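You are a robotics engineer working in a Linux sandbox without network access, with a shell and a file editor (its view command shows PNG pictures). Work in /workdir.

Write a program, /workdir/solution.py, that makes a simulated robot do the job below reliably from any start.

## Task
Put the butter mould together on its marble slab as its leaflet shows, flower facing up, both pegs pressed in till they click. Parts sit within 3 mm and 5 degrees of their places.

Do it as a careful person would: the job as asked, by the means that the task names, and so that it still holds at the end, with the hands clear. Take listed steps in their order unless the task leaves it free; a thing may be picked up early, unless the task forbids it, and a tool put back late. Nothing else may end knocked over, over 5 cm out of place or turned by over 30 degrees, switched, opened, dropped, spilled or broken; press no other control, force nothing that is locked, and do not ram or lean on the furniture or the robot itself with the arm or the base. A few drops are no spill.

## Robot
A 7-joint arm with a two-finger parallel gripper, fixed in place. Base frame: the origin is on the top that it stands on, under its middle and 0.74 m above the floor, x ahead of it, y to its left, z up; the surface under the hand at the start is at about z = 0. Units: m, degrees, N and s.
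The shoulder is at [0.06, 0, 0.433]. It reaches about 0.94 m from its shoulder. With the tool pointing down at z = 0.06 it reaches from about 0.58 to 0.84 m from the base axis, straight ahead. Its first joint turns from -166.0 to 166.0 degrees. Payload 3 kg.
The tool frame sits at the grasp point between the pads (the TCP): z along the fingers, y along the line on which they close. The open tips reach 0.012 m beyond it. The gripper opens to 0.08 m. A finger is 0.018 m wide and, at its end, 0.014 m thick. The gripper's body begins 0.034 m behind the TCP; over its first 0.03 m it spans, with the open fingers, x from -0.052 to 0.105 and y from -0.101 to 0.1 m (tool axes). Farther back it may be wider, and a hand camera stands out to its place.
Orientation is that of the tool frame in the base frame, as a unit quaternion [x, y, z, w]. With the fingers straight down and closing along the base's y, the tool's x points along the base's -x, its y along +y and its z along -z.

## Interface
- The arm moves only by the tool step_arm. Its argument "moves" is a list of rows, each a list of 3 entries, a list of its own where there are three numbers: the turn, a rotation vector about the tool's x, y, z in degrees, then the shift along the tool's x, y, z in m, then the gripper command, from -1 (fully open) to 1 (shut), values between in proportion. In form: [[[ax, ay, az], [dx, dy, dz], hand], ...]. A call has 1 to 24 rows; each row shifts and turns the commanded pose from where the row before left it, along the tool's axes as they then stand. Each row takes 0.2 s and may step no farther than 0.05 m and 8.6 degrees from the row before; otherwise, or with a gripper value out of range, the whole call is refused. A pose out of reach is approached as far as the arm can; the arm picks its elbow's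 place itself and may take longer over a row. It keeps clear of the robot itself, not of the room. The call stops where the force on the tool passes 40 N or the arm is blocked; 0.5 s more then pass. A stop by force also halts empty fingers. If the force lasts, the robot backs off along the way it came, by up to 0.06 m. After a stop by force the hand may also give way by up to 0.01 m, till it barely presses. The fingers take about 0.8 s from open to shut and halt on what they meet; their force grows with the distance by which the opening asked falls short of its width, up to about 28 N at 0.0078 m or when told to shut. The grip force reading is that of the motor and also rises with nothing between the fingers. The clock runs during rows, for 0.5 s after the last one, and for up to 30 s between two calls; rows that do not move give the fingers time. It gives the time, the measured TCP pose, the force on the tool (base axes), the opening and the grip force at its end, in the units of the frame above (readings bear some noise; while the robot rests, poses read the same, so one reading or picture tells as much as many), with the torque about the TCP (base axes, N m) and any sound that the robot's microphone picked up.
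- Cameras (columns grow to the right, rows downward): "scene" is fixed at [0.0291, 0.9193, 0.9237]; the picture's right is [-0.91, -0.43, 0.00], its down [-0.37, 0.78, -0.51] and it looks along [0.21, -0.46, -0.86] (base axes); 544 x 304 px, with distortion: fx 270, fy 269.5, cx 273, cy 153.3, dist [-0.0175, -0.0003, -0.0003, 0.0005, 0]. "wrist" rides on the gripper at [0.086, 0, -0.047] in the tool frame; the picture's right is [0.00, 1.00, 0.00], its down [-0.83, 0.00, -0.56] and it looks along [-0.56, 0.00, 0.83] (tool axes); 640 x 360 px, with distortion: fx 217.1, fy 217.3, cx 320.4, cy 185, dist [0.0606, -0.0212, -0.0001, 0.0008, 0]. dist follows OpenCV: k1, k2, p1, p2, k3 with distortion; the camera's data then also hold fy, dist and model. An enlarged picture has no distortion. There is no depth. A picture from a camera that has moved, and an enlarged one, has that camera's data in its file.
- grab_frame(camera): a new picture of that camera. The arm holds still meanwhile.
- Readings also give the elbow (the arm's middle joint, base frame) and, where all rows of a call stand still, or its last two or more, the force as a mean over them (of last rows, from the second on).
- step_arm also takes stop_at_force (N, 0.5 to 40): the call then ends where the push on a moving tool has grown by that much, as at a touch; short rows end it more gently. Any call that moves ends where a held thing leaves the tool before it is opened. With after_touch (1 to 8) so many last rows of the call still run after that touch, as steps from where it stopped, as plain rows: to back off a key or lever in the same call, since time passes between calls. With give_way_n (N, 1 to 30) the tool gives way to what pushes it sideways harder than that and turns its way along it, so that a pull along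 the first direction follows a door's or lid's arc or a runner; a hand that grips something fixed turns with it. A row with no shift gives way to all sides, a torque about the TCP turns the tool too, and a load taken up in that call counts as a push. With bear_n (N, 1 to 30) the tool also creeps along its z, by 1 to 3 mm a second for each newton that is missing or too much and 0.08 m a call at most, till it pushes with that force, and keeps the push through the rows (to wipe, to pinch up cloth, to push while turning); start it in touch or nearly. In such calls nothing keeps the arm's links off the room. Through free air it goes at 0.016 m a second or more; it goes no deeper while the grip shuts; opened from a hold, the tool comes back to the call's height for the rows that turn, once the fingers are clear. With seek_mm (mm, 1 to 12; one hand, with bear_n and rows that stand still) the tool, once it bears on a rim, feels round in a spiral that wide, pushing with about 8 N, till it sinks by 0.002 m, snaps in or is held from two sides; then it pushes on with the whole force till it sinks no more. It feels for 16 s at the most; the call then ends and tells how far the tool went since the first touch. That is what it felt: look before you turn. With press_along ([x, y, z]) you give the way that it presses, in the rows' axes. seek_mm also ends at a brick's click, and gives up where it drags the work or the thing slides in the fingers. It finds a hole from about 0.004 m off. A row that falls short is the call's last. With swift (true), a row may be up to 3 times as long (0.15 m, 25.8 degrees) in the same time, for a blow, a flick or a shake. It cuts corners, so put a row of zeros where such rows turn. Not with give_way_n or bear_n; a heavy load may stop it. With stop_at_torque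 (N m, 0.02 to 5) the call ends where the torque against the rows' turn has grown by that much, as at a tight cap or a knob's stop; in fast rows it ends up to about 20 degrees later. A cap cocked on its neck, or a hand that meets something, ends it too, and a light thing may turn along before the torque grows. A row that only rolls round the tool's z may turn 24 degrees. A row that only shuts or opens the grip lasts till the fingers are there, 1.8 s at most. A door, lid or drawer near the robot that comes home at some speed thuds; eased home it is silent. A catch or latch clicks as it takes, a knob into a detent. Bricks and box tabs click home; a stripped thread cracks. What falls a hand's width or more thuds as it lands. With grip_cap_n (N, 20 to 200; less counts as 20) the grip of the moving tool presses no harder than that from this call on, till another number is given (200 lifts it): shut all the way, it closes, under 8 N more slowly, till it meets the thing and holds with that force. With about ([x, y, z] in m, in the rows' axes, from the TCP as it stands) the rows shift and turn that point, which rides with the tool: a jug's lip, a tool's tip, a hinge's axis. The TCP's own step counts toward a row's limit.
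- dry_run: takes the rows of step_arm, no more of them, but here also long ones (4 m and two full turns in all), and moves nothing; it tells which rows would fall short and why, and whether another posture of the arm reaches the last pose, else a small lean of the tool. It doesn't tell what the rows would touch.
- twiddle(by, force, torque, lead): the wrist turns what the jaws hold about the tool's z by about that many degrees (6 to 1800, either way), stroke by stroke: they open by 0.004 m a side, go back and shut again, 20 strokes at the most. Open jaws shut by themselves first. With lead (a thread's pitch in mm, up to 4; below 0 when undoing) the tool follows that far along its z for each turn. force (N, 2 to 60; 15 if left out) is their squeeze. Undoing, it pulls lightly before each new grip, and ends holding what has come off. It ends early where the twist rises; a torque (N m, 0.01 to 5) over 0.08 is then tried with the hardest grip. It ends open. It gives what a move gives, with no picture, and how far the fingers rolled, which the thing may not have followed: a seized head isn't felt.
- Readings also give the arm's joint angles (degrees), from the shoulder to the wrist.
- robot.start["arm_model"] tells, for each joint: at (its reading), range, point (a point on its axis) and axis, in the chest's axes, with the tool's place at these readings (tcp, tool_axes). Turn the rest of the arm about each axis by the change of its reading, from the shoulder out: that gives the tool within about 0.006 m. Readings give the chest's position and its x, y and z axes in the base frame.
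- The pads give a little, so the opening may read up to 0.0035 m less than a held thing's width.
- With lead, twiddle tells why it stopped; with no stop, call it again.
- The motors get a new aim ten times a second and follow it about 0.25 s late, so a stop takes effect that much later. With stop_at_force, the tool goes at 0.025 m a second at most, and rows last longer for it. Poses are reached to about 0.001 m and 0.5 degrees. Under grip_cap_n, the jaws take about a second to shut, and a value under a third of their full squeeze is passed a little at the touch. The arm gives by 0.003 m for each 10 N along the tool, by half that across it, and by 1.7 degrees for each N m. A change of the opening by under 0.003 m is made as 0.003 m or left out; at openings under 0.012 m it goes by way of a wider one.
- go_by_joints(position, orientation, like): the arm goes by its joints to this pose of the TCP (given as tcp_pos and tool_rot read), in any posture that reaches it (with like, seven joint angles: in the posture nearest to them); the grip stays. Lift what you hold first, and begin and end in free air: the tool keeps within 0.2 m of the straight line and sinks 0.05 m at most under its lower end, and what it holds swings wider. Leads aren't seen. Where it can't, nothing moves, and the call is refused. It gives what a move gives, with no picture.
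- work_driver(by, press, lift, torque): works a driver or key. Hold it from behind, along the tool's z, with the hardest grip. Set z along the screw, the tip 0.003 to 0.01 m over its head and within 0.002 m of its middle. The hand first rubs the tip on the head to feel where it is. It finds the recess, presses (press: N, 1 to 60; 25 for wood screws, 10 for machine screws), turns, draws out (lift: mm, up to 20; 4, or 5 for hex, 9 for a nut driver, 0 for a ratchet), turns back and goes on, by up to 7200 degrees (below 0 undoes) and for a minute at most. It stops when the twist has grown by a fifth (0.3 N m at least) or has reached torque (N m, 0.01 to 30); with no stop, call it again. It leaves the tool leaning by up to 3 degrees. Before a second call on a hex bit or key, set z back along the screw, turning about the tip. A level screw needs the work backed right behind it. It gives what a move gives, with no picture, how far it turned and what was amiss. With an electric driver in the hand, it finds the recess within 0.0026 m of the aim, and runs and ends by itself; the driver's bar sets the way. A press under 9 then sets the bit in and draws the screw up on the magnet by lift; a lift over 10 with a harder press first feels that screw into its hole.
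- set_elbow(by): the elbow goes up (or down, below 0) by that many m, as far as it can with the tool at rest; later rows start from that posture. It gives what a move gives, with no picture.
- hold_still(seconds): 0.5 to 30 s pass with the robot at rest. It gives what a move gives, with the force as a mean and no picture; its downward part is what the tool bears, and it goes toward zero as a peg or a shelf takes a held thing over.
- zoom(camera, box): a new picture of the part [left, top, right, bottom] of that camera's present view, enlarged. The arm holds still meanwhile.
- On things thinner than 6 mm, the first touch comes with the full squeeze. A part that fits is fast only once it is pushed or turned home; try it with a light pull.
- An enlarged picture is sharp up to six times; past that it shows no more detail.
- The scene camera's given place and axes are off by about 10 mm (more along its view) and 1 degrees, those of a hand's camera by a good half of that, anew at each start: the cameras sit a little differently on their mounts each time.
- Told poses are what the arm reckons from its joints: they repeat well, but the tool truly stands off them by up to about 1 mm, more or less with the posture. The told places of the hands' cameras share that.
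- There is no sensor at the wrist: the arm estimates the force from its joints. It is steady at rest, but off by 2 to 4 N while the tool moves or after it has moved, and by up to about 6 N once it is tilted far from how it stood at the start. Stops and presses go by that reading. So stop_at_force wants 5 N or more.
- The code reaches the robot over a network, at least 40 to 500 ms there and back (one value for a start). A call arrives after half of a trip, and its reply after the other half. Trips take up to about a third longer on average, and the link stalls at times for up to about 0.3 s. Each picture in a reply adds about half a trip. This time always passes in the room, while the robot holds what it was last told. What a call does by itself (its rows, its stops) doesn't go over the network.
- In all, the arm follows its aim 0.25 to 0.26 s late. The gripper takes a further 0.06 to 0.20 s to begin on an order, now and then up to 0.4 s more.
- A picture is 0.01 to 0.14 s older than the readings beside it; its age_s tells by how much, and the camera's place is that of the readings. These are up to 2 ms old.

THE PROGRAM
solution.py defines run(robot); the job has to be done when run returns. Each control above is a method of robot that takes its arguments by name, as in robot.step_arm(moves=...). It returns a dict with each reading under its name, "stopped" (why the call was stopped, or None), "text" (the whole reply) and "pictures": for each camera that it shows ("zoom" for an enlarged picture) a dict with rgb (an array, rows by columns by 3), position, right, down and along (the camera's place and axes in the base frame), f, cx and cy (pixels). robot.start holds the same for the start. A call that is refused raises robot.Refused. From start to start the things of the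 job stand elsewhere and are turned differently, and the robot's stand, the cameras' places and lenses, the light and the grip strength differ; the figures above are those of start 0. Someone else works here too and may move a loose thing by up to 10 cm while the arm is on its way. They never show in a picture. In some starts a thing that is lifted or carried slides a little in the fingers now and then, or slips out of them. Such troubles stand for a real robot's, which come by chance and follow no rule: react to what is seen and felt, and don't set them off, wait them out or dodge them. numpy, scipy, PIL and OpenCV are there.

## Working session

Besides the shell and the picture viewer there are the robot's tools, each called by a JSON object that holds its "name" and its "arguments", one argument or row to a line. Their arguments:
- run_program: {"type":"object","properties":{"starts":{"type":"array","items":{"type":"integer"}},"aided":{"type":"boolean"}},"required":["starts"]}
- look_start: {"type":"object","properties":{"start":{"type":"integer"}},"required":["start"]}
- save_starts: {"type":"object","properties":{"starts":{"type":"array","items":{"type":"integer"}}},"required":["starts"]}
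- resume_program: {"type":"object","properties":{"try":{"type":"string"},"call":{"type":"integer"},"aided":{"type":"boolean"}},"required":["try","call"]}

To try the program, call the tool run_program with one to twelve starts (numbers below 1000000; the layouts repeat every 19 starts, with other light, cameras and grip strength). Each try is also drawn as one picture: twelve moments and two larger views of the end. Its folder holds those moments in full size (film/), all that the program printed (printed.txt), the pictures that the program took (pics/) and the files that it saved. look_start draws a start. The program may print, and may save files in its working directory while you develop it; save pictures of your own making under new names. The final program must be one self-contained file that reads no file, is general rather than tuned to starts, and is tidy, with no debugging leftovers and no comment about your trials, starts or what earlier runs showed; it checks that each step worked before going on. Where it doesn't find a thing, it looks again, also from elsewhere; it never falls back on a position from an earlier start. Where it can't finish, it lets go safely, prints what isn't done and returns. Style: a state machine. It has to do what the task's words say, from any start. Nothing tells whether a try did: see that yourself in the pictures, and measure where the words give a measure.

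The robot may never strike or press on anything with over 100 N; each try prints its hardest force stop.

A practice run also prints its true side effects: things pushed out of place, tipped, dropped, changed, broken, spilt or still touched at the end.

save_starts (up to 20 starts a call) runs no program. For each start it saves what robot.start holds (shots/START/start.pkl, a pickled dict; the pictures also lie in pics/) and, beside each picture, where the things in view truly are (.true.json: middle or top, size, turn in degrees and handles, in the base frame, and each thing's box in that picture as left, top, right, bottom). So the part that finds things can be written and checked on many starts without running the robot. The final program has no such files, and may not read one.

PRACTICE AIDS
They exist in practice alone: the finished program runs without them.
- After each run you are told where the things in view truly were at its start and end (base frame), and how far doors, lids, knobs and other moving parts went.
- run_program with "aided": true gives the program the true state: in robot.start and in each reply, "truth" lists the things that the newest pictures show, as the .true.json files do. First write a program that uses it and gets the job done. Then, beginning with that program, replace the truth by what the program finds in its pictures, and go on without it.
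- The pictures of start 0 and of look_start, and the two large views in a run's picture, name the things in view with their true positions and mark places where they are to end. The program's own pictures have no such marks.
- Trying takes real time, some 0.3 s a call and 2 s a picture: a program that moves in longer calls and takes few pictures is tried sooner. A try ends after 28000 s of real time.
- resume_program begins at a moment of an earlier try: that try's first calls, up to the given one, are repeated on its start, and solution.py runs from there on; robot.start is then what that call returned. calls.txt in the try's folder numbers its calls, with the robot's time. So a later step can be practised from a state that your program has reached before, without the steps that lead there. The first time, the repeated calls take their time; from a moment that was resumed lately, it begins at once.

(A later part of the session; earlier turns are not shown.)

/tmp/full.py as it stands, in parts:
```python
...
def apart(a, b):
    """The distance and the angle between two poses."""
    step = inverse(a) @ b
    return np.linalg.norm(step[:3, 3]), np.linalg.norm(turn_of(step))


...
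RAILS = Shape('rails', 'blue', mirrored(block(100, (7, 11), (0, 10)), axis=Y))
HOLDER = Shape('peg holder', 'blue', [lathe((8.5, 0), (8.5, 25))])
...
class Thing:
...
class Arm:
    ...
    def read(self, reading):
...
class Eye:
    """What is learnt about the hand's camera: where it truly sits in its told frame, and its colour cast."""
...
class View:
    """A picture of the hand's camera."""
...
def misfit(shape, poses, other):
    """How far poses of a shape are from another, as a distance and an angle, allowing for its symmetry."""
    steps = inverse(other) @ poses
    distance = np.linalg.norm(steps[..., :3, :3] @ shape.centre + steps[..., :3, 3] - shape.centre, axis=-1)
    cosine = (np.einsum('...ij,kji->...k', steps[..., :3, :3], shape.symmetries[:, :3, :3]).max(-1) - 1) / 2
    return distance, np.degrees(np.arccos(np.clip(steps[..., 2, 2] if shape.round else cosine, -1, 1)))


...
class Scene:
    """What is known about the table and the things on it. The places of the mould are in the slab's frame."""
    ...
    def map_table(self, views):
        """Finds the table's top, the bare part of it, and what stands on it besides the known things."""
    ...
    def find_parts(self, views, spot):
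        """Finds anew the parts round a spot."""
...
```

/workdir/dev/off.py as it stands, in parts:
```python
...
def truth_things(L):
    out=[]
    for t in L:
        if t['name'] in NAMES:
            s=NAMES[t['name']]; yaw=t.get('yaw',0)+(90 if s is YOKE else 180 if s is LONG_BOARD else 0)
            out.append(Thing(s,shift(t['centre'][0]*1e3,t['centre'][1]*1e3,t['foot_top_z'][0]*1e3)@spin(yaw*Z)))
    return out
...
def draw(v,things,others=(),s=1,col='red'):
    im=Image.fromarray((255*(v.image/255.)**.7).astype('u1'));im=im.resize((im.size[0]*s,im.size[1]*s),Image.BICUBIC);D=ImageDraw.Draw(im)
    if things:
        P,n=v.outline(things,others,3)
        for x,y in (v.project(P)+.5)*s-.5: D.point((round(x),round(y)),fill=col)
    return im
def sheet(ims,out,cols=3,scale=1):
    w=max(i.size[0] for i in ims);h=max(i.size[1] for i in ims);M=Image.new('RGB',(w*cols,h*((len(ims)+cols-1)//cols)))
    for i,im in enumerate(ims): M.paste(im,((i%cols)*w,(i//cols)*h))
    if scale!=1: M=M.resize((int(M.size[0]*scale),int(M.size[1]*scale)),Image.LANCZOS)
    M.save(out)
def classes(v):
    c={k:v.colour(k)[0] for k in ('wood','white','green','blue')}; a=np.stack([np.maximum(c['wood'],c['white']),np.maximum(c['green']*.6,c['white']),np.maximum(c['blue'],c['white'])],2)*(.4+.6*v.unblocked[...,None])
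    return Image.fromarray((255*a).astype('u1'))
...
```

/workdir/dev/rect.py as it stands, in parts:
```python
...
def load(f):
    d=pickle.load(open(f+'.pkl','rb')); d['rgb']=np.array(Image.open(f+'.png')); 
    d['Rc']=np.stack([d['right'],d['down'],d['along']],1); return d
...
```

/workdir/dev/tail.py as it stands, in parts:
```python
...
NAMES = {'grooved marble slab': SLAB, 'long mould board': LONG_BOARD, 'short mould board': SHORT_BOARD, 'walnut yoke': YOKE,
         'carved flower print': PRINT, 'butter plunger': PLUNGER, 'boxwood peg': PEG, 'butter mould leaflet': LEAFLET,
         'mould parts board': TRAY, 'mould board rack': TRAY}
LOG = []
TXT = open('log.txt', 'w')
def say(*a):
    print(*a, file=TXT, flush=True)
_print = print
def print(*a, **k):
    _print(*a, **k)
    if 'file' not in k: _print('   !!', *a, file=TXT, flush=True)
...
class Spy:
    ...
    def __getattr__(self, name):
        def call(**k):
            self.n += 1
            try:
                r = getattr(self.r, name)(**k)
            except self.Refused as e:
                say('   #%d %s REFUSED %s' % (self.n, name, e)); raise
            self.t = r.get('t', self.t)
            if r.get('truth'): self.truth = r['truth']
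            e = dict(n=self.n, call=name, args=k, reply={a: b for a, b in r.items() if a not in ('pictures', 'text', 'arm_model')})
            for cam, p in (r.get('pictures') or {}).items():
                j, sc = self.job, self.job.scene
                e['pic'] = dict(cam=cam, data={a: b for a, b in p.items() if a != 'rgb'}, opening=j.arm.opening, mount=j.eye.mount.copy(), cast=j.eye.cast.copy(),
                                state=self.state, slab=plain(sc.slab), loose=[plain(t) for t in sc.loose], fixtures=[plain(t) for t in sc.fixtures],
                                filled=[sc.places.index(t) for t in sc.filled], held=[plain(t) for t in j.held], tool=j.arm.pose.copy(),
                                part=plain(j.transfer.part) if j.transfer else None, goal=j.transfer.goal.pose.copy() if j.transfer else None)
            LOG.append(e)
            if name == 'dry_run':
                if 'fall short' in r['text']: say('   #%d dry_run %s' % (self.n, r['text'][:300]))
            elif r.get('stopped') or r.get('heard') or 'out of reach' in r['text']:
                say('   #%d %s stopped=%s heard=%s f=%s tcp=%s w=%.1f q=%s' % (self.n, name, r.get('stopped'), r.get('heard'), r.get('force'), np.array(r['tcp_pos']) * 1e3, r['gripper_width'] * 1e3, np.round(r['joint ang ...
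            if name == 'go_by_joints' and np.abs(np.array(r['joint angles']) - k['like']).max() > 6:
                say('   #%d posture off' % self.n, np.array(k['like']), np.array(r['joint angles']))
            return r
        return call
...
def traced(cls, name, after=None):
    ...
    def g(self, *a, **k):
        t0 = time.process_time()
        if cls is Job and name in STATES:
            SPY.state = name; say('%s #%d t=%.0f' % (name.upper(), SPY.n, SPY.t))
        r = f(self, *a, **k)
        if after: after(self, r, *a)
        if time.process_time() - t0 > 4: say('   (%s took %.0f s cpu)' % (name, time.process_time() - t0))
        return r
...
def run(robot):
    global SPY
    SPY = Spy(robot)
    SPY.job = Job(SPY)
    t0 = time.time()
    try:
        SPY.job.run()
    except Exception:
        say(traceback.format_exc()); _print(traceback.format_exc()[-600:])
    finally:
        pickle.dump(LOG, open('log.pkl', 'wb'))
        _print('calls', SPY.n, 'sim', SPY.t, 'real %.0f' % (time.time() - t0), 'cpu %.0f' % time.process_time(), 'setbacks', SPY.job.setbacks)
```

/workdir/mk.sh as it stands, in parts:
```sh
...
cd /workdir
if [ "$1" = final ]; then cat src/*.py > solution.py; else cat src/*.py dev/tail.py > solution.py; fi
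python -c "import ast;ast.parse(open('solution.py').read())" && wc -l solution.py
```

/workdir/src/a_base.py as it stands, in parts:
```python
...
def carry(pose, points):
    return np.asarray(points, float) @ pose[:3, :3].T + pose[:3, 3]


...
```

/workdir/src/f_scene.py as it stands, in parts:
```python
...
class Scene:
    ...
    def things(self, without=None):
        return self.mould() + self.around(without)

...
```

View /workdir/runs/021_start6/film.png

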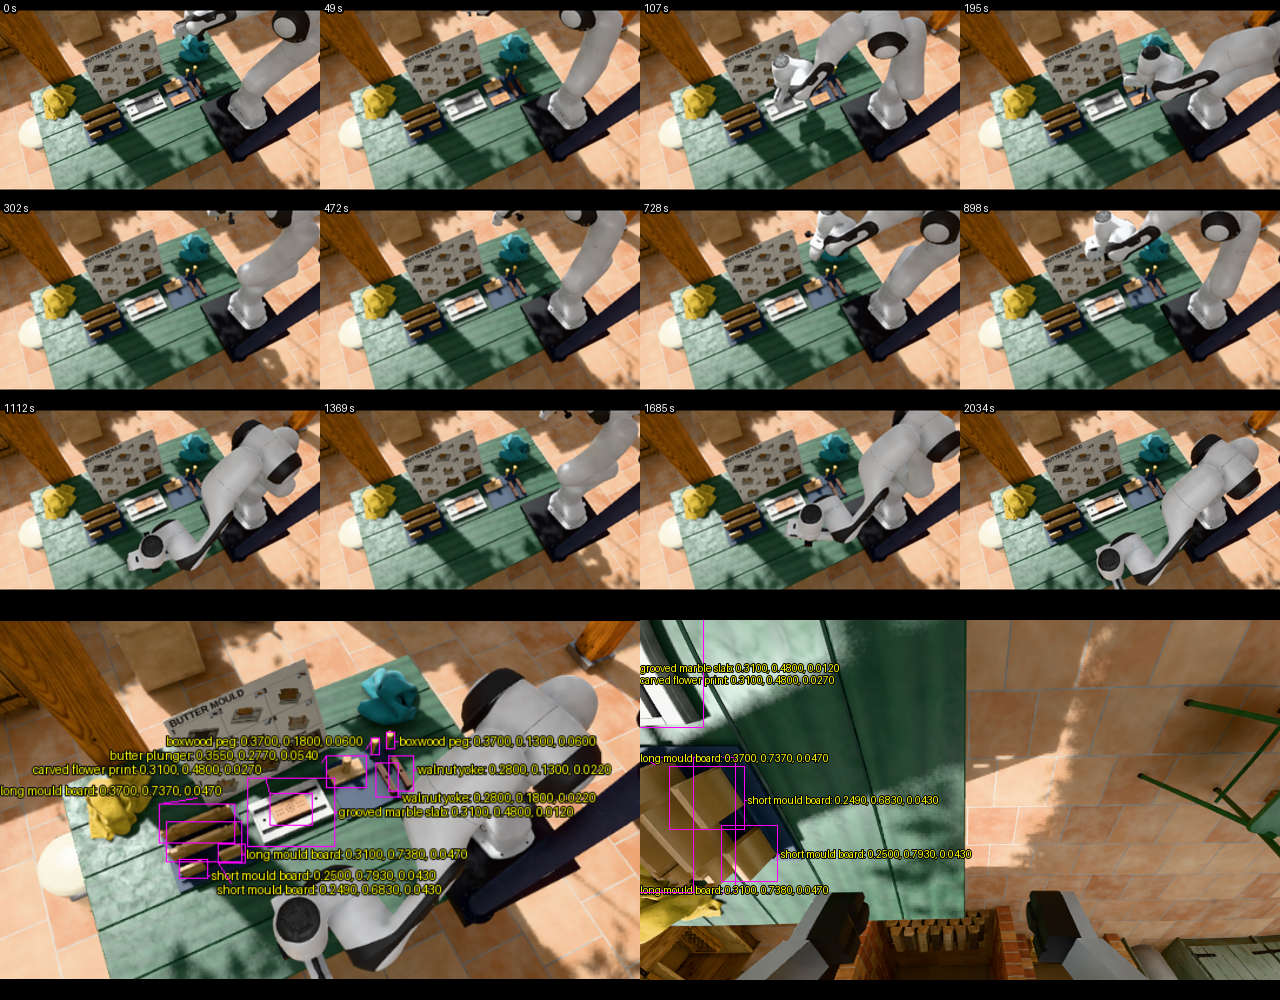

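```bash
cd /workdir/runs/021_start6; ls -l --time-style=full-iso pics/*.png | awk '{print $7,$9}' | awk 'NR<45 || NR%20==0'; ls -l --time-style=full-iso . ; cd ..; for d in 008_start6 010_start6 013_start6 019_start0 019_start4; do ls -ld --time-style=full-iso $d; tail -1 $d/calls.txt; ls $d/pics | wc -l; done; nproc; uptime
```

```text
00:00:00.000000000 pics/000_scene.png
00:00:00.000000000 pics/000_wrist.png
00:00:00.000000000 pics/008_wrist.png
00:00:00.000000000 pics/014_wrist.png
00:00:00.000000000 pics/020_wrist.png
00:00:00.000000000 pics/026_wrist.png
00:00:00.000000000 pics/031_wrist.png
00:00:00.000000000 pics/037_wrist.png
00:00:00.000000000 pics/043_wrist.png
00:00:00.000000000 pics/054_zoom.png
00:00:00.000000000 pics/062_zoom.png
00:00:00.000000000 pics/070_zoom.png
00:00:00.000000000 pics/082_zoom.png
00:00:00.000000000 pics/090_zoom.png
00:00:00.000000000 pics/099_zoom.png
00:00:00.000000000 pics/1002_zoom.png
00:00:00.000000000 pics/1008_zoom.png
00:00:00.000000000 pics/1015_zoom.png
00:00:00.000000000 pics/1025_zoom.png
00:00:00.000000000 pics/1031_zoom.png
00:00:00.000000000 pics/1041_zoom.png
00:00:00.000000000 pics/1047_wrist.png
00:00:00.000000000 pics/1052_wrist.png
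00:00:00.000000000 pics/1057_wrist.png
00:00:00.000000000 pics/1062_wrist.png
00:00:00.000000000 pics/1067_wrist.png
00:00:00.000000000 pics/1072_wrist.png
00:00:00.000000000 pics/1077_wrist.png
00:00:00.000000000 pics/1085_zoom.png
00:00:00.000000000 pics/1092_zoom.png
00:00:00.000000000 pics/109_zoom.png
00:00:00.000000000 pics/1101_zoom.png
00:00:00.000000000 pics/1111_zoom.png
00:00:00.000000000 pics/1117_zoom.png
00:00:00.000000000 pics/1126_zoom.png
00:00:00.000000000 pics/1135_zoom.png
00:00:00.000000000 pics/1141_zoom.png
00:00:00.000000000 pics/1149_zoom.png
00:00:00.000000000 pics/1161_zoom.png
00:00:00.000000000 pics/1167_zoom.png
00:00:00.000000000 pics/1173_zoom.png
00:00:00.000000000 pics/1179_wrist.png
00:00:00.000000000 pics/117_zoom.png
00:00:00.000000000 pics/1184_wrist.png
00:00:00.000000000 pics/1288_zoom.png
00:00:00.000000000 pics/1418_zoom.png
00:00:00.000000000 pics/178_zoom.png
00:00:00.000000000 pics/301_zoom.png
00:00:00.000000000 pics/443_zoom.png
00:00:00.000000000 pics/585_zoom.png
00:00:00.000000000 pics/727_zoom.png
00:00:00.000000000 pics/881_zoom.png
total 6328
-rw-r--r-- 1 agent agent   33837 1970-01-01 00:00:00.000000000 +0000 calls.txt
drwxr-xr-x 2 agent agent    4096 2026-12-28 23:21:00.228691915 +0000 film
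-rw-r--r-- 1 agent agent 1714432 1970-01-01 00:00:00.000000000 +0000 film.png
-rw-r--r-- 1 agent agent 4568742 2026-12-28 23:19:30.264688627 +0000 log.pkl
-rw-r--r-- 1 agent agent   30670 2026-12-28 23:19:30.164688623 +0000 log.txt
drwxr-xr-x 2 agent agent   20480 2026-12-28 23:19:21.625194784 +0000 pics
-rw-r--r-- 1 agent agent     436 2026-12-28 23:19:30.272688627 +0000 printed.txt
-rw-r--r-- 1 agent agent   86045 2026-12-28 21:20:48.060968385 +0000 solution.py
drwxr-xr-x 4 agent agent 4096 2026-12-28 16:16:19.239760605 +0000 008_start6
167 146.0 s zoom
112
drwxr-xr-x 4 agent agent 4096 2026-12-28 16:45:30.703824620 +0000 010_start6
254 229.8 s zoom
108
drwxr-xr-x 4 agent agent 4096 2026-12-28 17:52:17.243971056 +0000 013_start6
298 316.9 s zoom
96
drwxr-xr-x 4 agent agent 4096 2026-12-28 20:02:51.764257401 +0000 019_start0
68 103.8 s zoom
36
drwxr-xr-x 4 agent agent 4096 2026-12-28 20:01:11.076253721 +0000 019_start4
67 83.0 s zoom
36
2
 23:21:31 up  7:54,  0 users,  load average: 0.01, 0.04, 0.00
```

```bash
cd /workdir; awk '{print $4}' runs/021_start6/calls.txt | sort | uniq -c; python - <<'E'
s=open('dev/tail.py').read()
s=s.replace('''            self.n += 1
            try:
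                r = getattr(self.r, name)(**k)
''','''            self.n += 1
            if time.time() - T0 > LIMIT: raise SystemError('out of real time')
            t0 = time.time()
            try:
                r = getattr(self.r, name)(**k)
                c = COST.setdefault(name, [0, 0, 0]); c[0] += 1; c[1] += time.time() - t0; c[2] += r.get('t', self.t) - self.t
''')
s=s.replace("LOG = []\n","LOG = []\nCOST = {}\nT0 = time.time()\nLIMIT = 900\nSTOP = None\n")
s=s.replace("say('%s #%d t=%.0f' % (name.upper(), SPY.n, SPY.t))","say('%s #%d t=%.0f real=%.0f' % (name.upper(), SPY.n, SPY.t, time.time() - T0))\n            if STOP and STOP(self, name): raise SystemError('stop')")
s=s.replace("        pickle.dump(LOG, open('log.pkl', 'wb'))\n","        pickle.dump(LOG, open('log.pkl', 'wb'))\n        say('cost', {k: [round(x) for x in v] for k, v in COST.items()})\n")
s=s.replace("say(traceback.format_exc()); _print(traceback.format_exc()[-600:])","say(traceback.format_exc()[-1500:]); _print(traceback.format_exc()[-200:])")
s=s.replace("> 6:\n                say('   #%d posture off'","> 6 and abs(k['like'][1]) > 8:\n                say('   #%d posture off'")
open('dev/tail.py','w').write(s)
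s=open('dev/off.py').read()
s+='''

SHAPES={s.name:s for s in NAMES.values()};SHAPES.update({'rails':RAILS,'peg holder':HOLDER})
def thing(p): return None if p is None else Thing(SHAPES[p[0]],p[1].copy())
class Run:
    def __init__(self,name):
        self.dir='/workdir/runs/'+name if '/' not in name else name
        self.log=pickle.load(open(self.dir+'/log.pkl','rb'));self.pics={e['n']:e for e in self.log if 'pic' in e};self.eye=Eye();self.cache={}
        self.start=int(name.split('start')[1])
    def view(self,n):
        if n not in self.cache:
            p=self.pics[n]['pic'];d=dict(p['data']);d['rgb']=np.array(Image.open('%s/pics/%03d_%s.png'%(self.dir,n,p['cam'])).convert('RGB'))
            self.cache[n]=View(d,p['opening'],self.eye)
        return self.cache[n]
    def numbers(self,state=None,lo=0,hi=1e9): return [n for n,e in self.pics.items() if lo<=n<=hi and state in (None,e['pic']['state'])]
    def views(self,*a,**k): return [self.view(n) for n in self.numbers(*a,**k)]
    def scene(self,n,table=True):
        p=self.pics[n]['pic'];self.eye.mount,self.eye.cast=p['mount'].copy(),p['cast'].copy()
        s=Scene();s.slab=thing(p['slab']);s.loose=[thing(t) for t in p['loose']];s.fixtures=[thing(t) for t in p['fixtures']];s.filled=[s.places[i] for i in p['filled']]
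        if table: s.map_table(self.views('survey')[:7])
        return s
    def truth(self,n):
        T=self.pics[n]['reply'].get('truth') or [];return truth_things(T if isinstance(T,list) else T['things'])
def err(t,T):
    c=[misfit(t.shape,t.pose,u.pose) for u in T if u.shape is t.shape]
    return '%.1f/%.1f'%min(c) if c else '?'
'''
open('dev/off.py','w').write(s)
E
cd dev; cat > u1.py <<'E'
from off import *
import full
R=Run('021_start6');N=R.numbers('search',0,104);print(N)
sc=R.scene(N[0]);V=[R.view(n) for n in N];T=truth(6)
print([np.round(apart(v.tool,R.pics[n]['pic']['tool']),2) for n,v in zip(N,V)])
sheet([draw(v,[t for t in T if t.shape.pinches],[]) for v in V]+[classes(v) for v in V],'/tmp/a.png',3)
full.DEBUG=desc
sc.find_parts(V,np.array([290,680,40.]))
E
python u1.py
```

```text
      1 dry_run
    582 go_by_joints
     80 grab_frame
    213 hold_still
    440 step_arm
    135 zoom
[91, 98, 104]Traceback (most recent call last):
  File "/workdir/dev/u1.py", line 4, in <module>
    sc=R.scene(N[0]);V=[R.view(n) for n in N];T=truth(6)
  File "/workdir/dev/off.py", line 71, in scene
    if table: s.map_table(self.views('survey')[:7])
                          ~~~~~~~~~~^^^^^^^^^^
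  File "/workdir/dev/off.py", line 67, in views
    def views(self,*a,**k): return [self.view(n) for n in self.numbers(*a,**k)]
                                    ~~~~~~~~~^^^
  File "/workdir/dev/off.py", line 63, in view
    p=self.pics[n]['pic'];d=dict(p['data']);d['rgb']=np.array(Image.open('%s/pics/%03d_%s.png'%(self.dir,n,p['cam'])).convert('RGB'))
                                                              ~~~~~~~~~~^^^^^^^^^^^^^^^^^^^^^^^^^^^^^^^^^^^^^^^^^^^^^
    fp = builtins.open(filename, "rb")
FileNotFoundError: [Errno 2] No such file or directory: '/workdir/runs/021_start6/pics/007_wrist.png'
```

View /tmp/a.png

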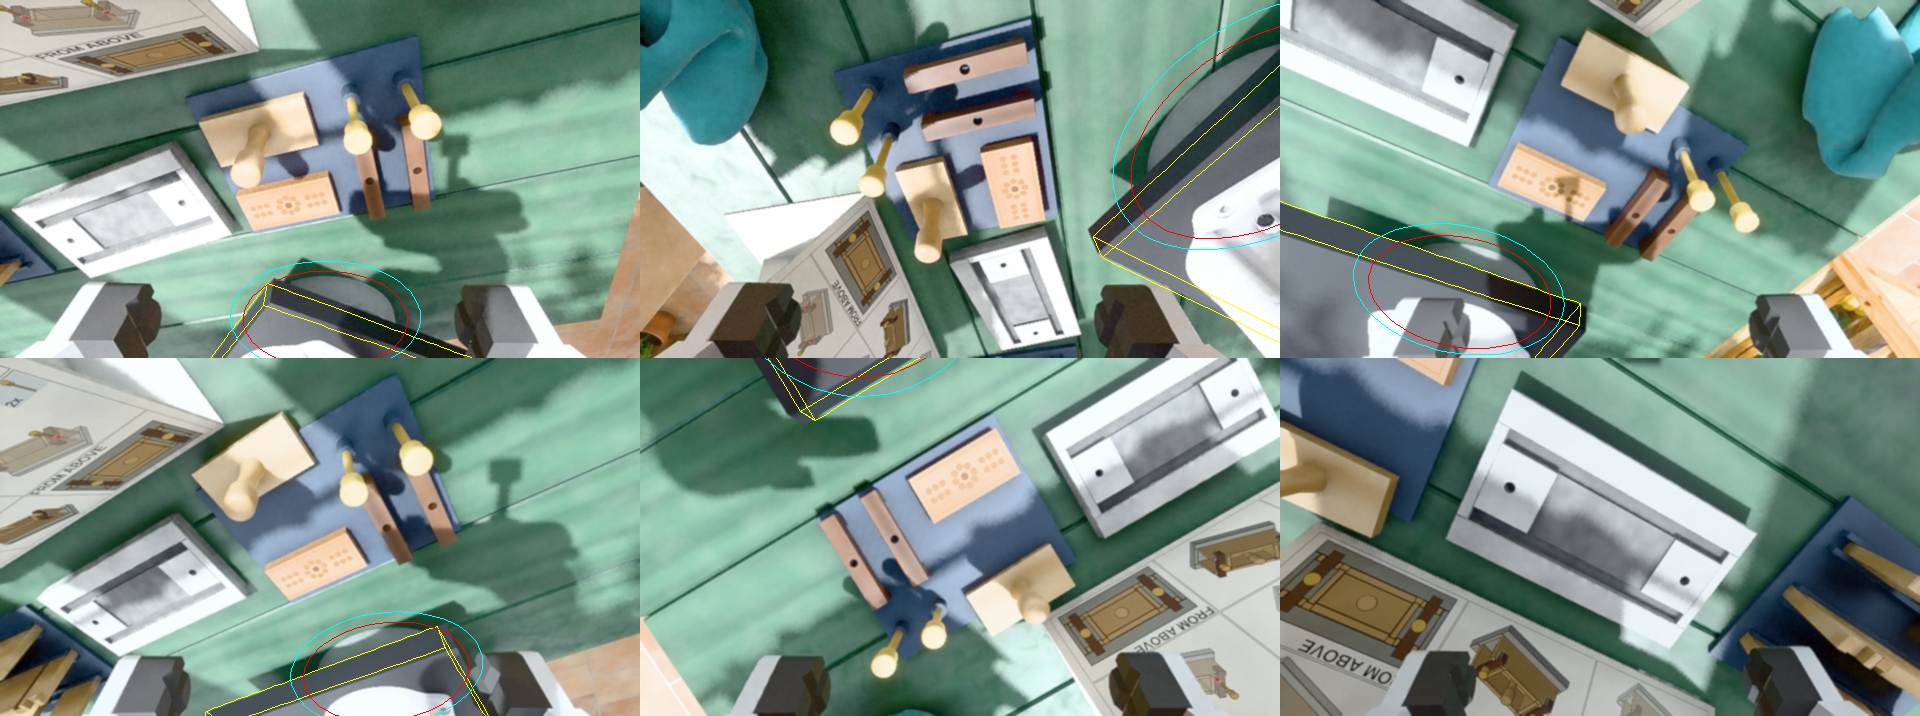

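```bash
cd /workdir/dev; python - <<'E'
s=open('off.py').read()
s=s.replace("        self.start=int(","        F=sorted((f for f in glob.glob(self.dir+'/pics/*.png') if not os.path.basename(f).startswith('000')),key=lambda f:int(os.path.basename(f).split('_')[0]));F=F[len(F)-len(self.pics):];self.files=dict(zip(self.pics,F))\n        self.start=int(")
s=s.replace("Image.open('%s/pics/%03d_%s.png'%(self.dir,n,p['cam']))","Image.open(self.files[n])")
open('off.py','w').write(s)
E
rm /tmp/a.png; python u1.py
```

```text
[91, 98, 104]
[array([0.2 , 0.13]), array([0.19, 0.06]), array([0.29, 0.04])]
       long board 309.1 738.3 7.8 yaw 89.5 tilt 0.2 0.80 236 hold 0.37
       short board 248.6 683.8 7.8 yaw 89.5 tilt 0.0 0.78 81 hold 1.00
       short board 248.5 683.8 7.8 yaw 89.3 tilt 0.0 0.77 80 hold 0.00
       short board 248.6 683.7 7.8 yaw 89.5 tilt 0.0 0.77 80 hold 0.00
       long board 309.3 719.9 7.6 yaw 89.6 tilt 0.4 0.56 79 hold 0.37
       long board 248.2 724.7 -1.1 yaw 89.5 tilt 0.4 0.49 32 hold 0.04
       plunger 297.2 673.0 3.9 yaw -0.5 tilt 1.1 0.54 25 hold 0.51
       yoke 252.6 716.4 5.8 yaw 89.9 tilt 4.7 0.55 24 hold 0.22
       yoke 305.8 675.2 4.8 yaw 89.2 tilt 0.6 0.54 23 hold 0.60
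       short board 301.9 699.4 8.3 yaw 88.4 tilt 2.0 0.52 21 hold 0.69
       yoke 303.9 692.8 1.0 yaw 90.2 tilt 1.1 0.53 20 hold 0.30
       yoke 249.9 675.1 8.5 yaw 84.4 tilt 0.9 0.51 16 hold 0.15
       yoke 330.8 671.7 5.4 yaw 143.2 tilt 1.1 0.50 11 hold 0.49
       short board 305.8 664.4 9.8 yaw 105.2 tilt 0.8 0.48 11 hold 0.44
       peg 314.0 690.0 7.8 yaw 0.1 tilt 2.9 0.51 10 hold 0.89
       long board 252.9 648.6 0.5 yaw 89.5 tilt 4.2 0.46 10 hold 0.04
       peg 362.8 677.9 10.3 yaw -0.1 tilt 1.8 0.51 10 hold 0.13
       short board 322.4 689.0 8.7 yaw 101.6 tilt 3.7 0.48 10 hold 0.48
       short board 297.8 674.0 7.5 yaw 81.9 tilt 2.5 0.48 10 hold 0.21
       peg 368.7 638.0 5.3 yaw -0.3 tilt 0.6 0.50 8 hold 0.85
       yoke 285.6 681.4 7.1 yaw 145.2 tilt 1.9 0.48 7 hold 0.35
       yoke 304.0 695.4 4.4 yaw 84.1 tilt 2.0 0.47 7 hold 0.22
       yoke 288.7 664.4 3.5 yaw 10.8 tilt 0.8 0.47 6 hold 0.47
       peg 332.6 650.2 4.8 yaw 0.3 tilt 0.8 0.48 5 hold 0.41
       peg 288.1 644.6 10.2 yaw -0.0 tilt 2.7 0.47 4 hold 0.47
       short board 304.5 671.6 6.4 yaw 61.6 tilt 1.0 0.46 4 hold 0.63
       yoke 296.0 682.8 5.2 yaw 152.2 tilt 0.8 0.46 3 hold 0.50
       yoke 252.8 673.9 6.4 yaw 78.2 tilt 1.9 0.45 3 hold 0.29
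       short board 240.6 686.4 4.6 yaw 68.2 tilt 2.3 0.45 3 hold 0.15
       yoke 295.1 695.6 6.9 yaw 168.5 tilt 0.5 0.45 2 hold 0.40
       peg 298.9 720.2 5.5 yaw -0.1 tilt 0.3 0.45 2 hold 0.47
       short board 318.2 684.1 3.7 yaw 123.8 tilt 1.6 0.42 -4 hold 0.46
       short board 251.7 685.5 6.7 yaw 103.8 tilt 1.9 0.42 -5 hold 0.12
       long board 331.3 668.1 5.3 yaw 156.5 tilt 0.6 0.44 -5 hold 0.50
       long board 331.2 662.7 8.1 yaw 149.5 tilt 1.7 0.43 -7 hold 0.51
       long board 345.8 631.7 5.6 yaw 167.4 tilt 0.2 0.43 -14 hold 0.16
       long board 290.1 697.9 4.6 yaw 144.9 tilt 2.1 0.42 -17 hold 0.37
       long board 288.2 690.2 2.4 yaw 150.2 tilt 3.6 0.42 -19 hold 0.41
       long board 345.8 658.5 7.1 yaw 144.6 tilt 2.1 0.40 -28 hold 0.40
       long board 324.1 661.5 6.0 yaw 137.0 tilt 1.8 0.39 -41 hold 0.23
       yoke 305.4 692.6 2.7 yaw 89.7 tilt 1.2 0.61 29 hold 0.32
       yoke 312.4 670.3 3.2 yaw 89.0 tilt 1.3 0.55 17 hold 0.45
       yoke 267.9 703.9 5.0 yaw 97.3 tilt 0.3 0.52 11 hold 0.28
       peg 364.3 679.2 8.3 yaw 0.1 tilt 1.8 0.52 11 hold 0.09
       yoke 331.1 672.1 4.8 yaw 143.2 tilt 0.7 0.51 11 hold 0.48
       yoke 329.2 652.4 6.2 yaw 174.1 tilt 1.6 0.49 11 hold 0.59
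       peg 315.6 677.2 5.0 yaw -0.2 tilt 0.4 0.53 10 hold 0.88
       yoke 294.5 662.3 4.0 yaw 131.0 tilt 0.2 0.49 9 hold 0.52
       peg 368.7 638.0 5.3 yaw -0.3 tilt 0.6 0.50 8 hold 0.85
       peg 306.0 685.4 6.4 yaw -0.3 tilt 0.1 0.52 7 hold 0.27
       yoke 248.0 661.3 5.5 yaw 74.5 tilt 0.7 0.48 7 hold 0.34
       peg 332.3 649.8 4.7 yaw 0.3 tilt 0.6 0.49 7 hold 0.40
       peg 295.5 636.9 4.0 yaw 0.0 tilt 0.2 0.48 6 hold 0.30
       peg 302.2 679.6 2.5 yaw -0.0 tilt 0.4 0.44 1 hold 0.31
       peg 282.3 740.4 6.0 yaw -0.0 tilt 1.3 0.44 1 hold 0.01
       plunger 317.6 651.2 2.4 yaw 10.6 tilt 1.6 0.44 1 hold 0.39
       yoke 371.8 662.2 9.7 yaw 130.4 tilt 1.0 0.43 -2 hold 0.29
       long board 351.6 635.0 5.0 yaw 171.5 tilt 0.7 0.43 -11 hold 0.20
       long board 290.1 697.9 4.6 yaw 144.9 tilt 2.1 0.42 -17 hold 0.28
       yoke 306.1 692.0 1.5 yaw 88.7 tilt 2.4 0.57 21 hold 0.33
       peg 322.3 640.2 6.0 yaw 0.1 tilt 0.7 0.56 15 hold 0.29
       yoke 316.5 636.1 2.6 yaw 23.4 tilt 2.0 0.50 14 hold 0.23
       yoke 251.9 706.8 6.3 yaw 101.3 tilt 0.7 0.54 13 hold 0.20
       peg 351.0 673.1 5.7 yaw -0.2 tilt 3.0 0.53 10 hold 0.82
       peg 368.2 637.7 5.2 yaw -0.6 tilt 1.1 0.52 9 hold 0.85
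       yoke 295.9 661.2 5.3 yaw 129.9 tilt 0.8 0.48 7 hold 0.49
       peg 303.6 686.5 7.7 yaw -0.0 tilt 1.3 0.53 7 hold 0.24
       peg 295.5 636.9 4.0 yaw 0.0 tilt 0.2 0.48 6 hold 0.30
       yoke 246.3 658.9 6.0 yaw 70.3 tilt 1.2 0.45 3 hold 0.35
       peg 307.5 684.1 4.8 yaw -0.2 tilt 1.1 0.45 2 hold 0.31
       yoke 330.4 656.3 4.6 yaw 173.7 tilt 0.0 0.44 1 hold 0.59
       peg 282.3 740.4 6.0 yaw -0.0 tilt 1.3 0.44 1 hold 0.01
       yoke 334.0 670.0 6.1 yaw 140.0 tilt 0.3 0.43 -0 hold 0.46
       yoke 371.6 661.4 7.2 yaw 131.3 tilt 1.7 0.42 -3 hold 0.29
       long board 345.9 631.7 5.6 yaw 167.4 tilt 0.3 0.44 -4 hold 0.16
       long board 327.1 674.1 1.9 yaw 147.4 tilt 4.0 0.42 -10 hold 0.37
       long board 294.5 695.9 3.6 yaw 144.2 tilt 3.8 0.42 -15 hold 0.28
       yoke 306.1 692.0 1.4 yaw 88.7 tilt 2.3 0.63 26 hold 0.33
       yoke 251.9 706.8 6.3 yaw 101.3 tilt 0.7 0.54 13 hold 0.20
       yoke 355.5 638.4 4.2 yaw 17.0 tilt 0.9 0.49 11 hold 0.20
       yoke 295.9 661.2 5.3 yaw 129.9 tilt 0.8 0.48 7 hold 0.49
       yoke 330.2 656.2 4.5 yaw 173.7 tilt 0.4 0.47 5 hold 0.59
       yoke 246.3 658.9 6.0 yaw 70.3 tilt 1.2 0.45 3 hold 0.35
       yoke 335.8 676.2 6.2 yaw 134.8 tilt 0.8 0.42 -0 hold 0.52
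       long board 293.4 698.6 2.6 yaw 144.7 tilt 2.9 0.43 -6 hold 0.28
       long board 350.0 637.2 4.9 yaw 172.2 tilt 1.1 0.42 -17 hold 0.23
```

View /tmp/a.png

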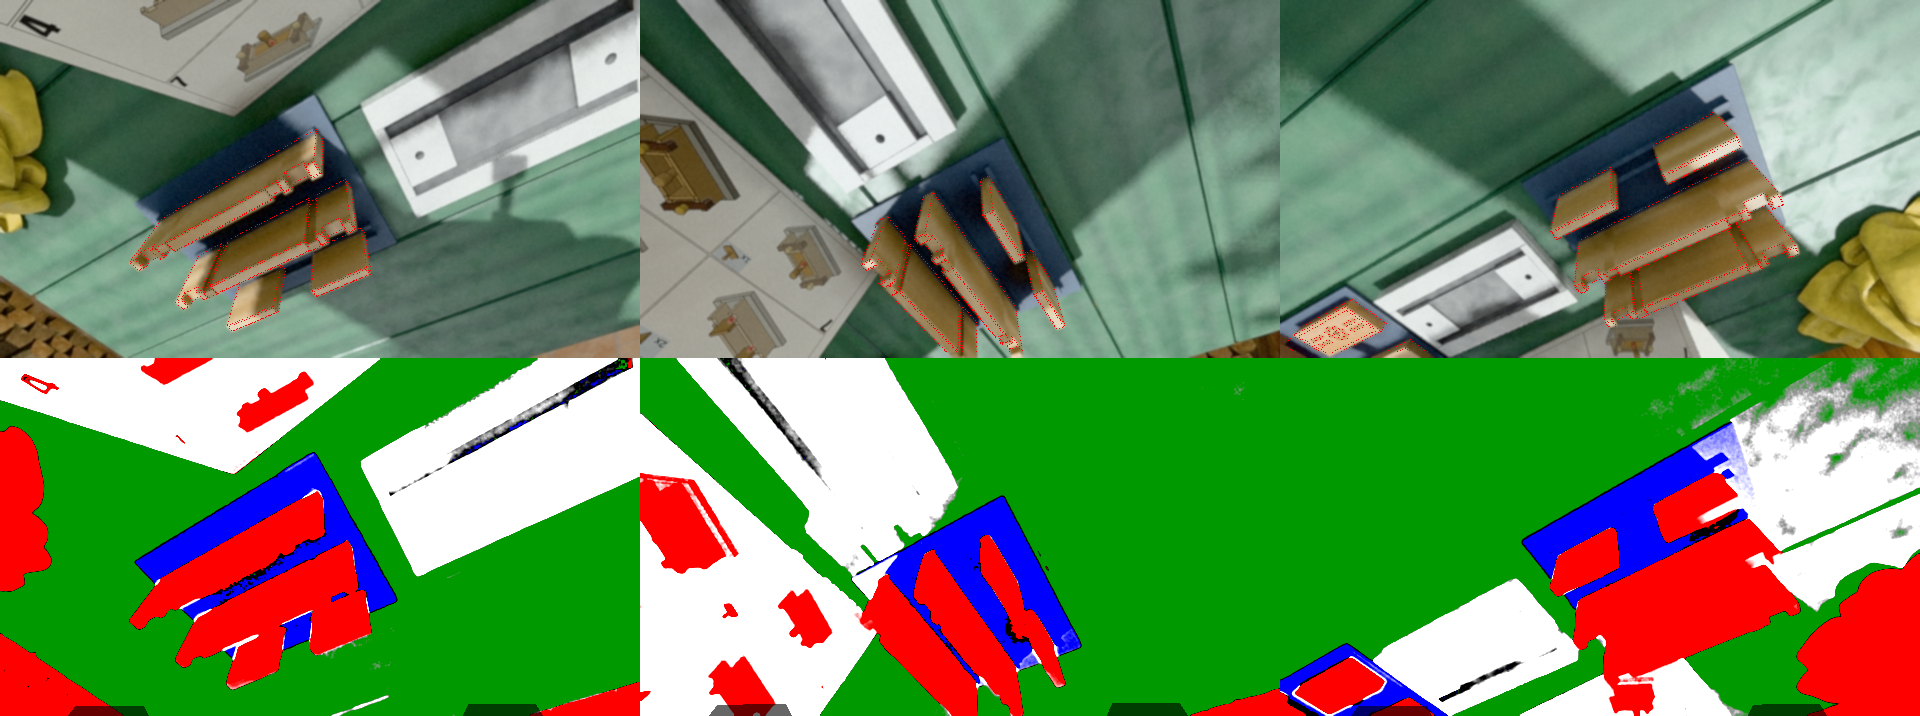

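```bash
cd /workdir/dev; cat > u2.py <<'E'
from off import *
R=Run(sys.argv[1]);N=R.numbers('search');sc=R.scene(N[0]);V=R.views('survey')[:7]
def mapim(sc):
    a=np.zeros(sc.table.shape+(3,),'u1');a[sc.table]=(90,90,90);a[sc.bare]+=np.array((0,120,0),'u1')
    im=Image.fromarray(a[::-1,::-1]).resize((190*3,130*3),Image.NEAREST);D=ImageDraw.Draw(im);f=lambda p:((945-p[1])*.3,(995-p[0])*.3)
    for B,col in [(t.boxes,'yellow') for t in sc.things()+truth(R.start)]+[(sc.unknown,'red')]:
        for p,h in zip(B.poses,B.halves): D.polygon([f(q) for q in carry(p,h*np.array([(1,1,0),(1,-1,0),(-1,-1,0),(-1,1,0)]))],outline=col)
    return im
sheet([draw(v,[]) for v in V]+[mapim(sc),classes(V[0])],'/tmp/a.png',3,.85)
E
python u2.py 021_start6
```

```text
(no output)
```

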